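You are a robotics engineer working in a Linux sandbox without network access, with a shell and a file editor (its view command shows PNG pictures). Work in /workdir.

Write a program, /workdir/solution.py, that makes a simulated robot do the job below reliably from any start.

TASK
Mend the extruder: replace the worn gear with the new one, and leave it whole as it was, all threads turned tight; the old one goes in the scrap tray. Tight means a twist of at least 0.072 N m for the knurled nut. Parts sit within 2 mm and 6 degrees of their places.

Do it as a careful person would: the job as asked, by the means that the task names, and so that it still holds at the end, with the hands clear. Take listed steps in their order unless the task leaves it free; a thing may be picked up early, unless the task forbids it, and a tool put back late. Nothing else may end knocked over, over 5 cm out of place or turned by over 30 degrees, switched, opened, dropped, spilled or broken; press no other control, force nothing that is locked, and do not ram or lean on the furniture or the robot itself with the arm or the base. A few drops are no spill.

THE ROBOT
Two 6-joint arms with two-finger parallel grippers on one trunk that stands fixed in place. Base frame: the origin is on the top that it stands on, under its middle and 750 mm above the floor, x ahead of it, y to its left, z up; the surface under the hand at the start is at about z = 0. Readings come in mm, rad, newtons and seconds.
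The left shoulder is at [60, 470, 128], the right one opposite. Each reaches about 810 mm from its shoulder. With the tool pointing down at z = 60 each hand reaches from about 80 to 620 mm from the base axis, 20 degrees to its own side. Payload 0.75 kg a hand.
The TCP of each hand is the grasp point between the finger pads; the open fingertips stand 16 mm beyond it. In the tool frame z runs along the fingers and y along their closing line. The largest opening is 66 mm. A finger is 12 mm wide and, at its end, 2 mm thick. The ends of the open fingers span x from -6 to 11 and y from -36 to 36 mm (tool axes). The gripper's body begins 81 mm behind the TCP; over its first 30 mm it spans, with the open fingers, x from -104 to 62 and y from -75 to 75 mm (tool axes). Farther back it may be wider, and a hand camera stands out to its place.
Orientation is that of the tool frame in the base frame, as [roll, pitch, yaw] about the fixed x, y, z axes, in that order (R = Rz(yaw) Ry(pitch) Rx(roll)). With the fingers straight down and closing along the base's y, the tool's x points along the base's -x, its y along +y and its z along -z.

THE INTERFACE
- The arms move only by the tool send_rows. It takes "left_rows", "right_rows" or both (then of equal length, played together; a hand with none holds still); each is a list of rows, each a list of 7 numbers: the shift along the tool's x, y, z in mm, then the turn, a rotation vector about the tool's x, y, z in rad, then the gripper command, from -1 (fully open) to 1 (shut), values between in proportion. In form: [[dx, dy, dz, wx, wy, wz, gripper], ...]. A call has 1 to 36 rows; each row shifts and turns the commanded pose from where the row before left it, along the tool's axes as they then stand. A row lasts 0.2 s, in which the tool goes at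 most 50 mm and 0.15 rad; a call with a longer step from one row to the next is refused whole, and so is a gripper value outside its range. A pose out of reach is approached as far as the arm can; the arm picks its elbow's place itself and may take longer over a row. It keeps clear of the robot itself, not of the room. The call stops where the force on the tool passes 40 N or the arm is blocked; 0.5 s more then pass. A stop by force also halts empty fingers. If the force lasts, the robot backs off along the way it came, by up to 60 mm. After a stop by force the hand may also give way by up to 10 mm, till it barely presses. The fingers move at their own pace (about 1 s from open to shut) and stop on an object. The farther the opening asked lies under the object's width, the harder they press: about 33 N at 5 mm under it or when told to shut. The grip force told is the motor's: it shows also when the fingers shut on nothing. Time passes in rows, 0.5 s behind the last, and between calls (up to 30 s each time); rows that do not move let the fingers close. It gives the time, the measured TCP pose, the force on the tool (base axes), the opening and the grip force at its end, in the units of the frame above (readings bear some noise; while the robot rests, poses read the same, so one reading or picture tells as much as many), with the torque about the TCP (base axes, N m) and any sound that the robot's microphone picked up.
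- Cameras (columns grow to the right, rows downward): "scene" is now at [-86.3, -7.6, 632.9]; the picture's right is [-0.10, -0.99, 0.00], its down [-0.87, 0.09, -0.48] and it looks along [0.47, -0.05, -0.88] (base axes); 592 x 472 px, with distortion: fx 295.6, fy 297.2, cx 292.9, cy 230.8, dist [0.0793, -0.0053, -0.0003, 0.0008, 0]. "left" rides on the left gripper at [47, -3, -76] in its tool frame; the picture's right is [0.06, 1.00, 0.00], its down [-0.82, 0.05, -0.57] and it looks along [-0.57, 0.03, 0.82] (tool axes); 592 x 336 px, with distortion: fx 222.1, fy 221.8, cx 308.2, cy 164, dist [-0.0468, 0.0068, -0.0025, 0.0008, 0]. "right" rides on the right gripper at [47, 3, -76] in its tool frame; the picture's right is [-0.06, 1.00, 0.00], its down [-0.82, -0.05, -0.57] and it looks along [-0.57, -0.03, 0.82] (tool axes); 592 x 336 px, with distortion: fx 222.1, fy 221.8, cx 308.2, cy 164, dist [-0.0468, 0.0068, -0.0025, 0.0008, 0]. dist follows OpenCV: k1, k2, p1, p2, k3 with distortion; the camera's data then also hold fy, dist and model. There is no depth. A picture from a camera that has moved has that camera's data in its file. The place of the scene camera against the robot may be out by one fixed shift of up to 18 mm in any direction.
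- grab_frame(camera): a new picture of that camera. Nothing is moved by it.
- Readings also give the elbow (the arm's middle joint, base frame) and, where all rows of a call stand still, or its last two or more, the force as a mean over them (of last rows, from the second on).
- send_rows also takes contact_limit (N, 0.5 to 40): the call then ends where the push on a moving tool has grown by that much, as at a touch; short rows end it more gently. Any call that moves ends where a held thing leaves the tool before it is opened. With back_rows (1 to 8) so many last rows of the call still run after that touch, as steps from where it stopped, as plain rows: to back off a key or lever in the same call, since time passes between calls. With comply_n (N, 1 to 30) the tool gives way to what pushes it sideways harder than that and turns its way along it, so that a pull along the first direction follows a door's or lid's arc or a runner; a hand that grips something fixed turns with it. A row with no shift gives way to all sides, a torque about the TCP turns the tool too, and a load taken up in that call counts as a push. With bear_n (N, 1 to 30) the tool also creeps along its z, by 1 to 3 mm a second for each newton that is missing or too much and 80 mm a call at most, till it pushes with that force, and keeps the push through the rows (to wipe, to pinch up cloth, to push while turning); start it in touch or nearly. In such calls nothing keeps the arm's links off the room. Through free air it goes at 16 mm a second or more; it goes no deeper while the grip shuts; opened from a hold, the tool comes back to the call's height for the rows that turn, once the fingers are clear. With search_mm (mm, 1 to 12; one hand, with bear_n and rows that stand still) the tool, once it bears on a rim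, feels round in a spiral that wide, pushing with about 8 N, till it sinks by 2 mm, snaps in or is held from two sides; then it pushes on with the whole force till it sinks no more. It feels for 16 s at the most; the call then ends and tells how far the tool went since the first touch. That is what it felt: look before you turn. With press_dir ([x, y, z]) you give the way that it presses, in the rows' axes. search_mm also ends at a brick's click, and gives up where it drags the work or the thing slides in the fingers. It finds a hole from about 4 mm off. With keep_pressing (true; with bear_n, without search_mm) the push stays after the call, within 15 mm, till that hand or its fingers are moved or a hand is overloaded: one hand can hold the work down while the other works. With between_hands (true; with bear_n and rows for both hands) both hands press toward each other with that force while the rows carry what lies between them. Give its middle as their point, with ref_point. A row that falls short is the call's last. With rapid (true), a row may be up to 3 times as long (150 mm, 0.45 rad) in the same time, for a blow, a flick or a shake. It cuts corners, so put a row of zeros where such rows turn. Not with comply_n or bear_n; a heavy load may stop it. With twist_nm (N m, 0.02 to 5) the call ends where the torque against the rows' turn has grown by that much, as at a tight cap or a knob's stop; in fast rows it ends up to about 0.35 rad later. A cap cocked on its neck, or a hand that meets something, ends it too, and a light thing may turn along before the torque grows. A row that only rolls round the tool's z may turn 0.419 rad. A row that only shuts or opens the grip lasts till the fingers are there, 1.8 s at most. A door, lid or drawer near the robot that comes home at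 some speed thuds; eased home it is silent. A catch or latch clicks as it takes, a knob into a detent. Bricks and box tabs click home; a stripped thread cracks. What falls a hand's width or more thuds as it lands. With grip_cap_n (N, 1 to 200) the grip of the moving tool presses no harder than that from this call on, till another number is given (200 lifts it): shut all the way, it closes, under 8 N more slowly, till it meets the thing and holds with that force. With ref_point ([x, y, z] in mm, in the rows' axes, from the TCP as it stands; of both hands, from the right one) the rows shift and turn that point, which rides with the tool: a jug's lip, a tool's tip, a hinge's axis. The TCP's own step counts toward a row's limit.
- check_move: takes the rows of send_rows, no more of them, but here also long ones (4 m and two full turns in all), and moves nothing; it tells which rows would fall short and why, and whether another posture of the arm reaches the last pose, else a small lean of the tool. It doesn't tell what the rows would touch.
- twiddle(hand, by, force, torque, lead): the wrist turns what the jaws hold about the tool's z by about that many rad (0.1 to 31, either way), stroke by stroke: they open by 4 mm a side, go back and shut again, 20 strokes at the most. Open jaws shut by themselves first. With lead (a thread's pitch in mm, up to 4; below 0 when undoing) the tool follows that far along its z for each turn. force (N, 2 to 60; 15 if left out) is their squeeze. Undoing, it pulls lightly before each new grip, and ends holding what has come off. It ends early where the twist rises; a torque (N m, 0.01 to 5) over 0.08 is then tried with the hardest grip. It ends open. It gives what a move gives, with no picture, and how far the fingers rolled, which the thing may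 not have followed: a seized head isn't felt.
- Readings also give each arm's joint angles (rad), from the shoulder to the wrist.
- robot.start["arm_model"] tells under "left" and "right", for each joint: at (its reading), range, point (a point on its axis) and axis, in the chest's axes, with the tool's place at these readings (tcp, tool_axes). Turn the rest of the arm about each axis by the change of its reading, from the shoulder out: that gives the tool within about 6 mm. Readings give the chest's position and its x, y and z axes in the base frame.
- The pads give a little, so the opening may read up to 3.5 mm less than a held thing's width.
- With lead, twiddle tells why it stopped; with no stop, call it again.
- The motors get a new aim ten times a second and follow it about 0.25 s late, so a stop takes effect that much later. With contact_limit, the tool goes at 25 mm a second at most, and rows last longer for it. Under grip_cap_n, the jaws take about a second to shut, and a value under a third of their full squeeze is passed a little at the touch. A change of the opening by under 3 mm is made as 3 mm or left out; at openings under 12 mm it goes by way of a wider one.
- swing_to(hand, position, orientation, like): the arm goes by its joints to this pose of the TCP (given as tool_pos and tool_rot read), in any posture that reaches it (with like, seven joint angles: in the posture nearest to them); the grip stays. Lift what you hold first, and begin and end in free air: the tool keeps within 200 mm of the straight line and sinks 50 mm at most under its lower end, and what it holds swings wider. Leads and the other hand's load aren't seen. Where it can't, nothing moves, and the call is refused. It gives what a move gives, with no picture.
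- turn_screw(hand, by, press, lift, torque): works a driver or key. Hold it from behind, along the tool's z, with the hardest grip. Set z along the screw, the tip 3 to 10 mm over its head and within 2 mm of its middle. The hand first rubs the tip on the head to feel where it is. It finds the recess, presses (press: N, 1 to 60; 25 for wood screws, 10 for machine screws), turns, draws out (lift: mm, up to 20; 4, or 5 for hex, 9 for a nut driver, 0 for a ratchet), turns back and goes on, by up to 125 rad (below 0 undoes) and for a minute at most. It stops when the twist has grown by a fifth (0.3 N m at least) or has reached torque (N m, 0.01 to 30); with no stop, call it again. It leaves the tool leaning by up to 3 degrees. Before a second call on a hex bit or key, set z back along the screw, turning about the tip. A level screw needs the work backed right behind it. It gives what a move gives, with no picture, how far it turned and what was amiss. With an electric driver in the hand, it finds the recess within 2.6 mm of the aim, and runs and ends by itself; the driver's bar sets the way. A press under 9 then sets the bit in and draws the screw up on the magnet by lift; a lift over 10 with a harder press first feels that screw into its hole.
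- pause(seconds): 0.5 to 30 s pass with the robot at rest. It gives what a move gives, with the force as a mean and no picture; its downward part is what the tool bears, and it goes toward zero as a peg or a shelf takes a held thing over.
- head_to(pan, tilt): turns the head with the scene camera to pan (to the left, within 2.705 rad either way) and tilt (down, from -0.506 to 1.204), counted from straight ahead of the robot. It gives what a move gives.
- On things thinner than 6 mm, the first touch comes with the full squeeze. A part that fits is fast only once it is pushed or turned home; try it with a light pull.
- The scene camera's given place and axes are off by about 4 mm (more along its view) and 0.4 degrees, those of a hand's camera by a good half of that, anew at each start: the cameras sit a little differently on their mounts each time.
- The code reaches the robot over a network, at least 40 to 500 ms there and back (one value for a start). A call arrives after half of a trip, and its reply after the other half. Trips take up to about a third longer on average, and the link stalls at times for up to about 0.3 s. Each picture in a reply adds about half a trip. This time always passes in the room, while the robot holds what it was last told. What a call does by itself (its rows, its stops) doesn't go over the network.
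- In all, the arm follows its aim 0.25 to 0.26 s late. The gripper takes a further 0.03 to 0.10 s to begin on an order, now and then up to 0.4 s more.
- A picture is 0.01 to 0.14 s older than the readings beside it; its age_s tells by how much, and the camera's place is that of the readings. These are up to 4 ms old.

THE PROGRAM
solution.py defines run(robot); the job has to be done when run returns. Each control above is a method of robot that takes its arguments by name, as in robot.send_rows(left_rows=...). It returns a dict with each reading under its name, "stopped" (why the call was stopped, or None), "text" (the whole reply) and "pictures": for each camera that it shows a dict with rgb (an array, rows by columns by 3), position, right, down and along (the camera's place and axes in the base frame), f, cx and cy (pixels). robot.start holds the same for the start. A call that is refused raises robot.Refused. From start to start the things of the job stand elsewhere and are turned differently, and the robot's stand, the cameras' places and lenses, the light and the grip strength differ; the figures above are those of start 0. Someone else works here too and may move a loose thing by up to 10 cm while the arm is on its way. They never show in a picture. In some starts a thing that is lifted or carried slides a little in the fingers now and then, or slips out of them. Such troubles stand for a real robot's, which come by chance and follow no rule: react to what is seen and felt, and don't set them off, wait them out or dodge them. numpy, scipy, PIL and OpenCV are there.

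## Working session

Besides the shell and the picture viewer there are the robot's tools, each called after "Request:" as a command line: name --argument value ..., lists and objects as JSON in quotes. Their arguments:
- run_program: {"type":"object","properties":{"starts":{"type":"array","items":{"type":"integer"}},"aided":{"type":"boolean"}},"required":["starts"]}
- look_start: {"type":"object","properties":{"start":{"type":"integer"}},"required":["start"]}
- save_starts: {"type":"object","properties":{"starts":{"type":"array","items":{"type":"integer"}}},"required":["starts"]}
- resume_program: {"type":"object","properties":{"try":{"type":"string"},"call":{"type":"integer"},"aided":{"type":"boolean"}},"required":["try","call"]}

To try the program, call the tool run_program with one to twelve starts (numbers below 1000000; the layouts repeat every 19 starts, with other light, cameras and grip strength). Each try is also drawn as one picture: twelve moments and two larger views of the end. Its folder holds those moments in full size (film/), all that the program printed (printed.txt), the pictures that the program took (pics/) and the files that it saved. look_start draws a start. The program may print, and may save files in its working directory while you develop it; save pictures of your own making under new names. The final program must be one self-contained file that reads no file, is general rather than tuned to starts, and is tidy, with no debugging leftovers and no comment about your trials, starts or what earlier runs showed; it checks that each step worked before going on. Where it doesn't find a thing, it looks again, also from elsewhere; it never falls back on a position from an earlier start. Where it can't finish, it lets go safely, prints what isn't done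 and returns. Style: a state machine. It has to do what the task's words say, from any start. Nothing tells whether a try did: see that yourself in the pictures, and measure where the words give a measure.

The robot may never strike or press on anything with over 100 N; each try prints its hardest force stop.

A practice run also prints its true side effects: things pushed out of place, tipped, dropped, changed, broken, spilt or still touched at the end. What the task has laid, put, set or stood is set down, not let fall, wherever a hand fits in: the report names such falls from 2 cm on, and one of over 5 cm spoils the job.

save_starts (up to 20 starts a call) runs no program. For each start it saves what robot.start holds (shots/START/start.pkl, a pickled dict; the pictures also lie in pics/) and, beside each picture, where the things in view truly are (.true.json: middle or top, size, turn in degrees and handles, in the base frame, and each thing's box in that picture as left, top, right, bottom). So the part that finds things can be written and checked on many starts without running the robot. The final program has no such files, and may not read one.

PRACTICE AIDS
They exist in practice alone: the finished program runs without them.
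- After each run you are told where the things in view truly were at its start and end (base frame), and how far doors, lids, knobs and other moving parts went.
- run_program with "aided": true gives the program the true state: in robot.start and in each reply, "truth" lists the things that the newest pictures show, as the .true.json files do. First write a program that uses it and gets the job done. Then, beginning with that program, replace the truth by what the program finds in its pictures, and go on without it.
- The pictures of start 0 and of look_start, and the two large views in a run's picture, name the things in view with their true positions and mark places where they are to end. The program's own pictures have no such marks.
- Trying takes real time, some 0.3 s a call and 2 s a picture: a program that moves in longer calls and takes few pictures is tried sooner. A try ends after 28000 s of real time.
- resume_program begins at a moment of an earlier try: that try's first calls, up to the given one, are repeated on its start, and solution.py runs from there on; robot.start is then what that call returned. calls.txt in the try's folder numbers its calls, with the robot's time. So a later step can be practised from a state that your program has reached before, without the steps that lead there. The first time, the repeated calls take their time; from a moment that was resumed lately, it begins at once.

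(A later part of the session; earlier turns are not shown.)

```bash
cd /workdir; wc -l src/*.py; cat dev/build.sh
```

```text
   85 src/a_head.py
  119 src/b_shapes.py
  208 src/c_view.py
  374 src/d_arm.py
  577 src/e_job.py
 1363 total
cd /workdir/src; cat [a-z]_*.py > ../dev/job.py
```

```bash
cd /workdir; cat src/a_head.py src/b_shapes.py
```

```text
"""Mends the extruder: the worn gear is swapped for the new one and goes in the scrap tray.

The job is a state machine (class Job). Each state looks, acts, checks the outcome and names
the next state. Things are found by fitting small solid models to the edges in a picture.
Lengths are in mm, angles in rad, and a pose is a 4 x 4 matrix in the base frame.
"""
import cv2
import numpy as np
from scipy.optimize import least_squares
from scipy.spatial.transform import Rotation


class Trouble(Exception):
    """A step did not work out; the state that it belongs to may be tried again."""


class Slipped(Trouble):
    """The part has left the fingers."""


# ---------------------------------------------------------------- poses

def turn(vector):
    return Rotation.from_rotvec(vector).as_matrix()


def rotvec(R):
    return Rotation.from_matrix(R).as_rotvec()


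def pose(R=np.eye(3), p=(0, 0, 0)):
    T = np.eye(4)
    T[:3, :3], T[:3, 3] = R, p
    return T


def upright(p, yaw=0.0):
    return pose(turn([0, 0, yaw]), p)


def shift(x=0.0, y=0.0, z=0.0):
    return pose(p=(x, y, z))


def inv(T):
    return pose(T[:3, :3].T, -T[:3, :3].T @ T[:3, 3])


def app(T, points):
    return np.asarray(points) @ T[:3, :3].T + T[:3, 3]


def yaw_of(T):
    return np.arctan2(-T[0, 1], T[1, 1])


def wrap(angle):
    return (angle + np.pi) % (2 * np.pi) - np.pi


def unit(vectors):
    return vectors / np.maximum(np.linalg.norm(vectors, axis=-1, keepdims=True), 1e-9)


def apart(a, b):
    """Distance of two points on the bench."""
    return float(np.hypot(a[0] - b[0], a[1] - b[1]))


def nudged(T, x, centre):
    """T turned by x[:3] about its own point centre, and shifted by x[3:] along its own axes."""
    R = turn(x[:3])
    return T @ pose(R, x[3:] + centre - R @ centre)


def robust_fit(residuals, x, weights, spread, reach):
    """Gauss-Newton steps on six pose numbers; spread is their prior, reach the search range in px."""
    for _ in range(3):
        r = residuals(x)
        J = np.array([(residuals(x + d) - r) / d.sum() for d in np.diag([1e-4] * 3 + [1e-2] * 3)]).T
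        w = weights / (1 + (5 * r / reach) ** 2) / (reach / 3) ** 2
        x = x - np.linalg.solve(J.T @ (w[:, None] * J) + np.diag(spread ** -2.0), J.T @ (w * r) + x / spread ** 2)
    return x


# ---------------------------------------------------------------- shapes

class Solid:
    """An upright convex prism or cylinder. Paint 'any' hides things, but gives no edges itself."""

    def __init__(self, paint, z0, z1, outline=None, disc=None, wall=None, weight=1.0):
        self.paint, self.wall, self.weight = paint, wall or paint, weight
        self.z0, self.z1, self.disc = z0, z1, disc
        if disc is not None:
            a = np.arange(20) * np.pi / 10
            outline = np.array(disc[:2]) + 1.006 * disc[2] * np.c_[np.cos(a), np.sin(a)]
        self.outline = np.array(outline, float)
        along = unit(np.roll(self.outline, -1, 0) - self.outline)
        out = np.c_[along[:, 1], -along[:, 0]]
        walls = np.c_[out, np.zeros(len(out)), -(out * self.outline).sum(1)]
        self.planes = np.vstack([walls, [0, 0, 1, -z1], [0, 0, -1, z0]])
        self.corners = np.vstack([np.c_[self.outline, np.full(len(out), z)] for z in (z0, z1)])

    def edges(self, eye):
        """Points on the edges as seen from eye, and the edges' directions there."""
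        points, directions, lines = [], [], []
        if self.disc is None:
            uprights = self.outline
            for a, b in zip(self.outline, np.roll(self.outline, -1, 0)):
                lines += [(np.r_[a, z], np.r_[b, z]) for z in (self.z0, self.z1)]
        else:
            middle, radius = np.array(self.disc[:2], float), self.disc[2]
            a = np.linspace(0, 2 * np.pi, int(10 + 3 * radius), endpoint=False)
            for z in (self.z0, self.z1):
                points.append(np.c_[middle + radius * np.c_[np.cos(a), np.sin(a)], z + 0 * a])
                directions.append(np.c_[-np.sin(a), np.cos(a), 0 * a])
            d = eye[:2] - middle
            a = np.arctan2(d[1], d[0]) + np.array([1, -1]) * np.arccos(radius / max(np.hypot(*d), radius))
            uprights = middle + radius * np.c_[np.cos(a), np.sin(a)]
        lines += [(np.r_[u, self.z0], np.r_[u, self.z1]) for u in uprights]
        for a, b in lines:
            n = max(1, int(np.linalg.norm(b - a) / 2.2))
            points.append(np.linspace(a, b, n + 2)[1:-1])
            directions.append(np.tile(unit(b - a), (n, 1)))
        return np.vstack(points), np.vstack(directions)


def box(x0, x1, y0, y1, cut=0.0):
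    if not cut:
        return [[x0, y0], [x1, y0], [x1, y1], [x0, y1]]
    return [[x0 + cut, y0], [x1 - cut, y0], [x1, y0 + cut], [x1, y1 - cut],
            [x1 - cut, y1], [x0 + cut, y1], [x0, y1 - cut], [x0, y0 + cut]]


def square(half, cut):
    return box(-half, half, -half, half, cut)


# The extruder's frame stands on the bench under the shaft, x along the foot's long side.
STUDS = (np.array([15.5, 15.5]), np.array([-15.5, -15.5]))
STUD_TIP = 91.0
SHAFT_TIP = 81.0
GEAR_SEAT = 54.0
COVER_SEAT = 73.2
NUT_SEAT = 82.2
THREAD_LENGTH = 4.5
THREAD_PITCH = 0.8
TRAY_FLOOR = 4.0


def spot_on(paint, z, x, y, radius):
    return Solid(paint, z - 0.1, z + 0.05, disc=(x, y, radius))


def nut_shape(x=0.0, y=0.0, z=0.0):
    return [Solid('dark', z, z + 14.3, disc=(x, y, 8.5)), spot_on('ring', z + 14.3, x, y, 4.4)]


def new_gear_shape(x=0.0, y=0.0, z=0.0):
    return [Solid('brass', z + 0.5, z + 18, disc=(x, y, 8.87), wall='sheen'), spot_on('hole', z + 18, x, y, 2.7)]


def worn_gear_shape(x=0.0, y=0.0, z=0.0):
    return [Solid('grey', z + 0.5, z + 18, disc=(x, y, 8.87))]


def cover_shape(x=0.0, y=0.0, z=0.0):
    plate = Solid('red', z + 0.3, z + 8.8, np.array(square(20.8, 2)) + [x, y])
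    return [plate] + [spot_on('hole', z + 8.8, x + u, y + v, 2.7) for u, v in ((0, 0), *STUDS)]


def body_shape():
    """The extruder without the parts that come off."""
    solids = [Solid('steel', 0, 10.3, box(-45, 45, -35, 35), wall='shade', weight=0.5),
              Solid('steel', 10.3, 18, square(26, 1.5), weight=0),
              Solid('steel', 18, 50.5, square(21, 4), weight=0),
              Solid('red', 50.5, 53.3, square(20.9, 1.8)),
              Solid('red', 55.8, 61.5, box(-43.2, -5.8, 22, 28.1), weight=0.5),
              Solid('bright', 56, 61, disc=(-3, 17, 6.45), weight=0.5),
              Solid('any', 53.3, 62, box(-33, -15, 3, 13), weight=0),
              Solid('any', 53.3, SHAFT_TIP, disc=(0, 0, 3.2), weight=0)]
    for x, y in STUDS:
        solids += [Solid('red', 53.3, COVER_SEAT, disc=(x, y, 4.05)),
                   Solid('bright', COVER_SEAT, STUD_TIP - 1, disc=(x, y, 2.5), weight=0.5)]
    return solids


SCRAP_SHAPE = [Solid('red', 0, 20, box(-50, 50, -45, 45, 3))]


def first_hits(solids, eye, rays):
    """For the rays eye + t * ray: the face met first (2k: top of solid k, 2k + 1: its wall, -1: none), and t."""
    face, depth = np.full(len(rays), -1), np.full(len(rays), np.inf)
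    for k, solid in enumerate(solids):
        slope = rays @ solid.planes[:, :3].T
        slope[np.abs(slope) < 1e-9] = 1e-9
        t = -(solid.planes[:, :3] @ eye + solid.planes[:, 3]) / slope
        entries = np.where(slope < 0, t, 0)
        enter, leave = entries.max(1), np.where(slope > 0, t, np.inf).min(1)
        hit = (enter < leave) & (enter < depth)
        face[hit], depth[hit] = 2 * k + (entries[hit, -2] < enter[hit]), enter[hit]
    return face, depth
```

```bash
cd /workdir; cat src/c_view.py
```

```text
# ---------------------------------------------------------------- pictures

# The open part of the bench lies between its front edge, the row of equipment and the arms' feet.
BENCH_FRONT, BACK_ROW, BENCH_SIDE = -60, 300, 370

# The direction in RGB along which a paint stands out; where two meet, the later one counts.
TINTS = {paint: unit(np.array(tint, float)) for paint, tint in (
    ('grey', (-1, -1, -1)), ('dark', (-1, -1, -1)), ('ring', (2, 1, -1)), ('brass', (8, 3, -10)), ('red', (2, -1, -1)))}

# How far a fit may stray from its guess: turns about x, y, z, then shifts.
FREE = np.array([0.1, 0.1, 1, 50, 50, 50])
LEVEL = np.array([0.004, 0.004, 1, 50, 50, 0.6])
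STANDING = np.array([0.003, 0.003, 1, 50, 50, 2.0])


def ramp(values, low, high):
    return np.clip((values - low) / (high - low), 0, 1).astype(np.float32)


def bench_grid(step, z=0.0):
    """Points all over the open part of the bench."""
    x, y = np.mgrid[BENCH_FRONT:BACK_ROW:step, -BENCH_SIDE:BENCH_SIDE:step]
    return np.stack([x, y, z + 0 * x], -1).astype(float)


class View:
    """A picture and the pose of its camera; balance is the gain on each colour that makes the bench grey."""

    def __init__(self, picture, camera, balance=None):
        self.picture, self.camera = picture, camera
        self.size = np.array(picture['rgb'].shape[1::-1])
        self.hidden = np.zeros(picture['rgb'].shape[:2], np.uint8)
        self.balance = self.bench_balance() if balance is None else balance
        self.rgb = np.float32(picture['rgb'] * self.balance)
        r, g, b = self.rgb.transpose(2, 0, 1)
        light = self.rgb.max(2) / np.percentile(self.rgb.max(2), 75)
        red = ramp((r - np.maximum(g, b)) / (r + 25), 0.2, 0.35)
        dark = ramp(light, 0.7, 0.5) * (1 - red)
        brass = ramp((g - b) / (g + 25), 0.1, 0.22) * ramp(r / (g + 1), 0.88, 0.97) * ramp(light, 0.35, 0.5) * (1 - red)
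        green = ramp((g - np.maximum(r, b)) / (g + 25), 0.08, 0.16)
        self.like = {'red': red, 'dark': dark, 'grey': dark, 'brass': brass, 'ring': brass, 'green': green}

    def bench_balance(self):
        colours = self.sample(self.picture['rgb'], self.project(bench_grid(10))).reshape(-1, 3)
        value = colours.max(1)
        pale = colours[(value > 70) & (colours.min(1) > 0.6 * value)]
        bench = np.median(pale, 0) if len(pale) > 50 else np.ones(3)
        return bench[1] / bench

    def project(self, points, T=np.eye(4)):
        """Pixels of points that are given in the frame T."""
        pic, P = self.picture, app(inv(self.camera) @ T, points)
        x, y = (np.clip(P[..., k] / np.maximum(P[..., 2], 1), -2.5, 2.5) for k in (0, 1))
        k1, k2, p1, p2, k3 = pic['dist']
        r = x * x + y * y
        gain = 1 + r * (k1 + r * (k2 + r * k3))
        return np.stack([pic['f'] * (x * gain + 2 * p1 * x * y + p2 * (r + 2 * x * x)) + pic['cx'],
                         pic['fy'] * (y * gain + p1 * (r + 2 * y * y) + 2 * p2 * x * y) + pic['cy']], -1)

    def point_at(self, pixel, z):
        """The point at height z that shows at this pixel."""
        pic = self.picture
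        K = np.array([[pic['f'], 0, pic['cx']], [0, pic['fy'], pic['cy']], [0, 0, 1]])
        flat = cv2.undistortPoints(np.array([[pixel]], float), K, np.array(pic['dist'], float)).ravel()
        ray = self.camera[:3, :3] @ np.r_[flat, 1]
        return self.camera[:3, 3] + ray * (z - self.camera[2, 3]) / ray[2]

    def sample(self, image, pixels):
        pixels = pixels.astype(np.float32)
        return cv2.remap(image, pixels[..., 0], pixels[..., 1], cv2.INTER_LINEAR)

    def fill(self, image, points, T, value):
        hull = cv2.convexHull(np.int32(self.project(points, T) * 8))
        cv2.fillConvexPoly(image, hull, value, cv2.LINE_8, 3)

    def hide(self, points, T):
        """Leaves out of all fits what lies behind the hull of these points."""
        self.fill(self.hidden, points, T, 1)

    def patches(self, paint, z, smallest, largest):
        """Middles of the patches of a paint at height z over the open bench, the largest first; areas in mm^2."""
        grid = bench_grid(2, z)
        seen = self.sample(self.like[paint] * (1 - self.hidden), self.project(grid))
        seen = cv2.morphologyEx(np.uint8(seen > 0.35), cv2.MORPH_CLOSE, np.ones((3, 3), np.uint8))
        count, labels, stats, _ = cv2.connectedComponentsWithStats(seen)
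        areas = 4 * stats[:, cv2.CC_STAT_AREA]
        return [grid[labels == k].mean(0) * [1, 1, 0] for k in sorted(range(1, count), key=lambda k: -areas[k])
                if smallest < areas[k] < largest]

    def free_room(self):
        """Points on the bench, how far the bare bench or tray floor runs on round each, and which are on the tray."""
        grid = bench_grid(2)
        pixels = self.project(grid)
        shade = np.log(cv2.GaussianBlur(self.sample(self.rgb, pixels), (0, 0), 1) + 20)
        rough = np.hypot(*np.gradient(shade, axis=(0, 1))).max(2)
        other = self.like['red'] + self.like['brass'] + self.hidden
        bare = (rough < 0.045) & (self.sample(other, pixels) < 0.5) & (shade.max(2) > np.median(shade.max(2)) - 0.6)
        room = 2 * cv2.distanceTransform(np.pad(np.uint8(bare), 1), cv2.DIST_L2, 5)[1:-1, 1:-1]
        return grid, room, self.sample(self.like['green'], pixels) > 0.5

    def borders(self, solids, T):
        """The model's visible borders between two paints: points, pixels, normals, tints and weights."""
        eye = app(inv(T), self.camera[:3, 3])
        edges = [solid.edges(eye) for solid in solids]
        owner = np.concatenate([[k] * len(points) for k, (points, _) in enumerate(edges)])
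        P, along = (np.vstack(column) for column in zip(*edges))
        rays, pixels = P - eye, self.project(P, T)
        distance, across = np.linalg.norm(rays, axis=1), np.cross(along, rays)
        weights = np.array([solid.weight for solid in solids])[owner]
        column, row = np.clip(pixels, 0, self.size - 1).astype(int).T
        keep = ((pixels > 4) & (pixels < self.size - 5)).all(1) & (self.hidden[row, column] == 0)
        keep &= (weights > 0) & (np.linalg.norm(across, axis=1) > 0.15 * distance)
        P, along, rays, pixels, distance, across, weights, owner = (
            a[keep] for a in (P, along, rays, pixels, distance, unit(across), weights, owner))
        paints = np.array([paint for solid in solids for paint in (solid.paint, solid.wall)] + ['ground'])
        keep, own, sides = np.ones(len(P), bool), np.zeros(len(P), bool), []
        for sign in (1, -1):
            near, t = first_hits(solids, eye, rays + sign * 0.15 * across)
            far, _ = first_hits(solids, eye, rays + sign * across * (1.5 * distance / self.picture['f'])[:, None])
            keep &= ((t - 1) * distance > -1) & ((paints[near] == paints[far]) | (paints[near] == 'shade'))
            own |= near // 2 == owner
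            sides.append(paints[near])
        sides = np.array(sides)
        keep &= own & (sides[0] != sides[1]) & (sides != 'any').all(0) & ~np.isin(sides, ['shade', 'ground']).all(0)
        tints = np.zeros((len(P), 3))
        for paint, tint in TINTS.items():
            tints[sides[0] == paint], tints[sides[1] == paint] = tint, -tint
        normals = unit(self.project(P + 0.1 * along, T) - pixels)[:, ::-1] * [1, -1]
        normals *= np.sign(((self.project(P + 0.1 * across, T) - pixels) * normals).sum(1))[:, None]
        return P[keep], pixels[keep], normals[keep], tints[keep], weights[keep]

    def edges_near(self, pixels, normals, tints, reach):
        """The best edge along each normal within reach px, and its strength from 0 to 1."""
        s = np.arange(-reach - 1, reach + 1.01, 0.5)
        profile = 0
        for aside in (-0.8, 0, 0.8):
            at = (pixels + aside * normals[:, ::-1] * [-1, 1])[:, None] + s[:, None] * normals[:, None]
            at = at.astype(np.float32)
            profile += cv2.remap(self.rgb, at[..., 0], at[..., 1], cv2.INTER_CUBIC, borderMode=cv2.BORDER_REPLICATE) / 3
        change = profile[:, 2:] - profile[:, :-2]
        slope = np.where(tints.any(1)[:, None], (change * tints[:, None]).sum(2), np.linalg.norm(change, axis=2))
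        before, here, after, s = slope[:, :-2], slope[:, 1:-1], slope[:, 2:], s[2:-2]
        peak = (here >= after) & (here > before) & (here > 4)
        merit = peak * np.sqrt(np.clip(here, 0, 80)) * np.exp(-0.5 * (s / (0.8 * reach)) ** 2)
        best, found = (np.arange(len(pixels)), merit.argmax(1)), merit.max(1) > 0
        bend = np.minimum(before[best] - 2 * here[best] + after[best], -1e-6)
        offset = np.where(found, s[best[1]] + 0.25 * (before[best] - after[best]) / bend, 0)
        return pixels + offset[:, None] * normals, found * np.sqrt(np.clip(here[best] / 25, 0, 1))

    def fit(self, solids, guess, spread, reaches=(6, 4, 3, 2, 2)):
        """The pose near guess at which the model lies on the picture's edges, and the share of it that does."""
        centre, x, T = np.array([0, 0, max(solid.z1 for solid in solids) - 10]), np.zeros(6), guess
        for reach in reaches:
            P, pixels, normals, tints, weights = self.borders(solids, T)
            if len(P) < 12:
                return guess, 0.0
            seen, strength = self.edges_near(pixels, normals, tints, reach)

            def residuals(x):
                return ((self.project(P, nudged(guess, x, centre)) - seen) * normals).sum(1)

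            x = robust_fit(residuals, x, strength * weights, spread, reach)
            T = nudged(guess, x, centre)
        return T, float(weights[(strength > 0) & (np.abs(residuals(x)) < 0.8)].sum() / weights.sum())

    def match(self, solids, guess, radius, count=1):
        """The places within radius of guess where the model's colours show best: (merit, pose) each."""
        paints = sorted({solid.paint for solid in solids} & set(self.like))
        labels = np.zeros(self.rgb.shape[:2], np.uint8)
        for solid in sorted(solids, key=lambda solid: solid.z1):
            self.fill(labels, solid.corners, guess, paints.index(solid.paint) + 1 if solid.paint in paints else 0)
        if not labels.any():
            return []
        top = app(guess, [0, 0, max(solid.z1 for solid in solids if solid.paint in paints)])
        scale = self.picture['f'] / np.linalg.norm(top - self.camera[:3, 3])
        reach, rim = int(radius * scale) + 2, np.ones((2 * int(4 * scale) + 3,) * 2, np.uint8)
        x, y, w, h = cv2.boundingRect(cv2.dilate(labels, rim))
        merit, total = np.zeros((2 * reach + 1,) * 2, np.float32), 0
        for k, paint in enumerate(paints):
            inside = np.uint8(labels[y:y + h, x:x + w] == k + 1)
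            around = cv2.dilate(inside, rim) - inside
            if inside.any() and around.any():
                stencil = np.float32(inside / inside.sum() - around / around.sum())
                seen = np.pad(self.like[paint] * (1 - self.hidden), reach)[y:y + h + 2 * reach, x:x + w + 2 * reach]
                weight = np.sqrt(inside.sum()) * (0.5 if paint == 'dark' else 1)
                merit += weight * cv2.matchTemplate(seen, stencil, cv2.TM_CCORR)
                total += weight
        places = []
        for _ in range(count):
            _, best, _, at = cv2.minMaxLoc(merit / max(total, 1))
            there = self.point_at(self.project(top) + at - reach, top[2])
            places.append((best, pose(p=there - top) @ guess))
            cv2.circle(merit, at, len(rim), 0, -1)
        return places

    def find(self, solids, guesses, radius, spread, tries=4):
        """The best fit of the model within radius of any of the guesses: pose and share."""
        count = -(-tries // len(guesses)) if radius > 25 else 1
        places = sorted((place for guess in guesses for place in self.match(solids, guess, radius, count)),
                        key=lambda place: -place[0])
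        best = guesses[0], 0.0
        for merit, T in places[:tries]:
            if merit > 0.2:
                for _, closer in self.match(solids, T, 8):
                    best = max(best, self.fit(solids, closer, spread), key=lambda fit: fit[1])
        return best
```

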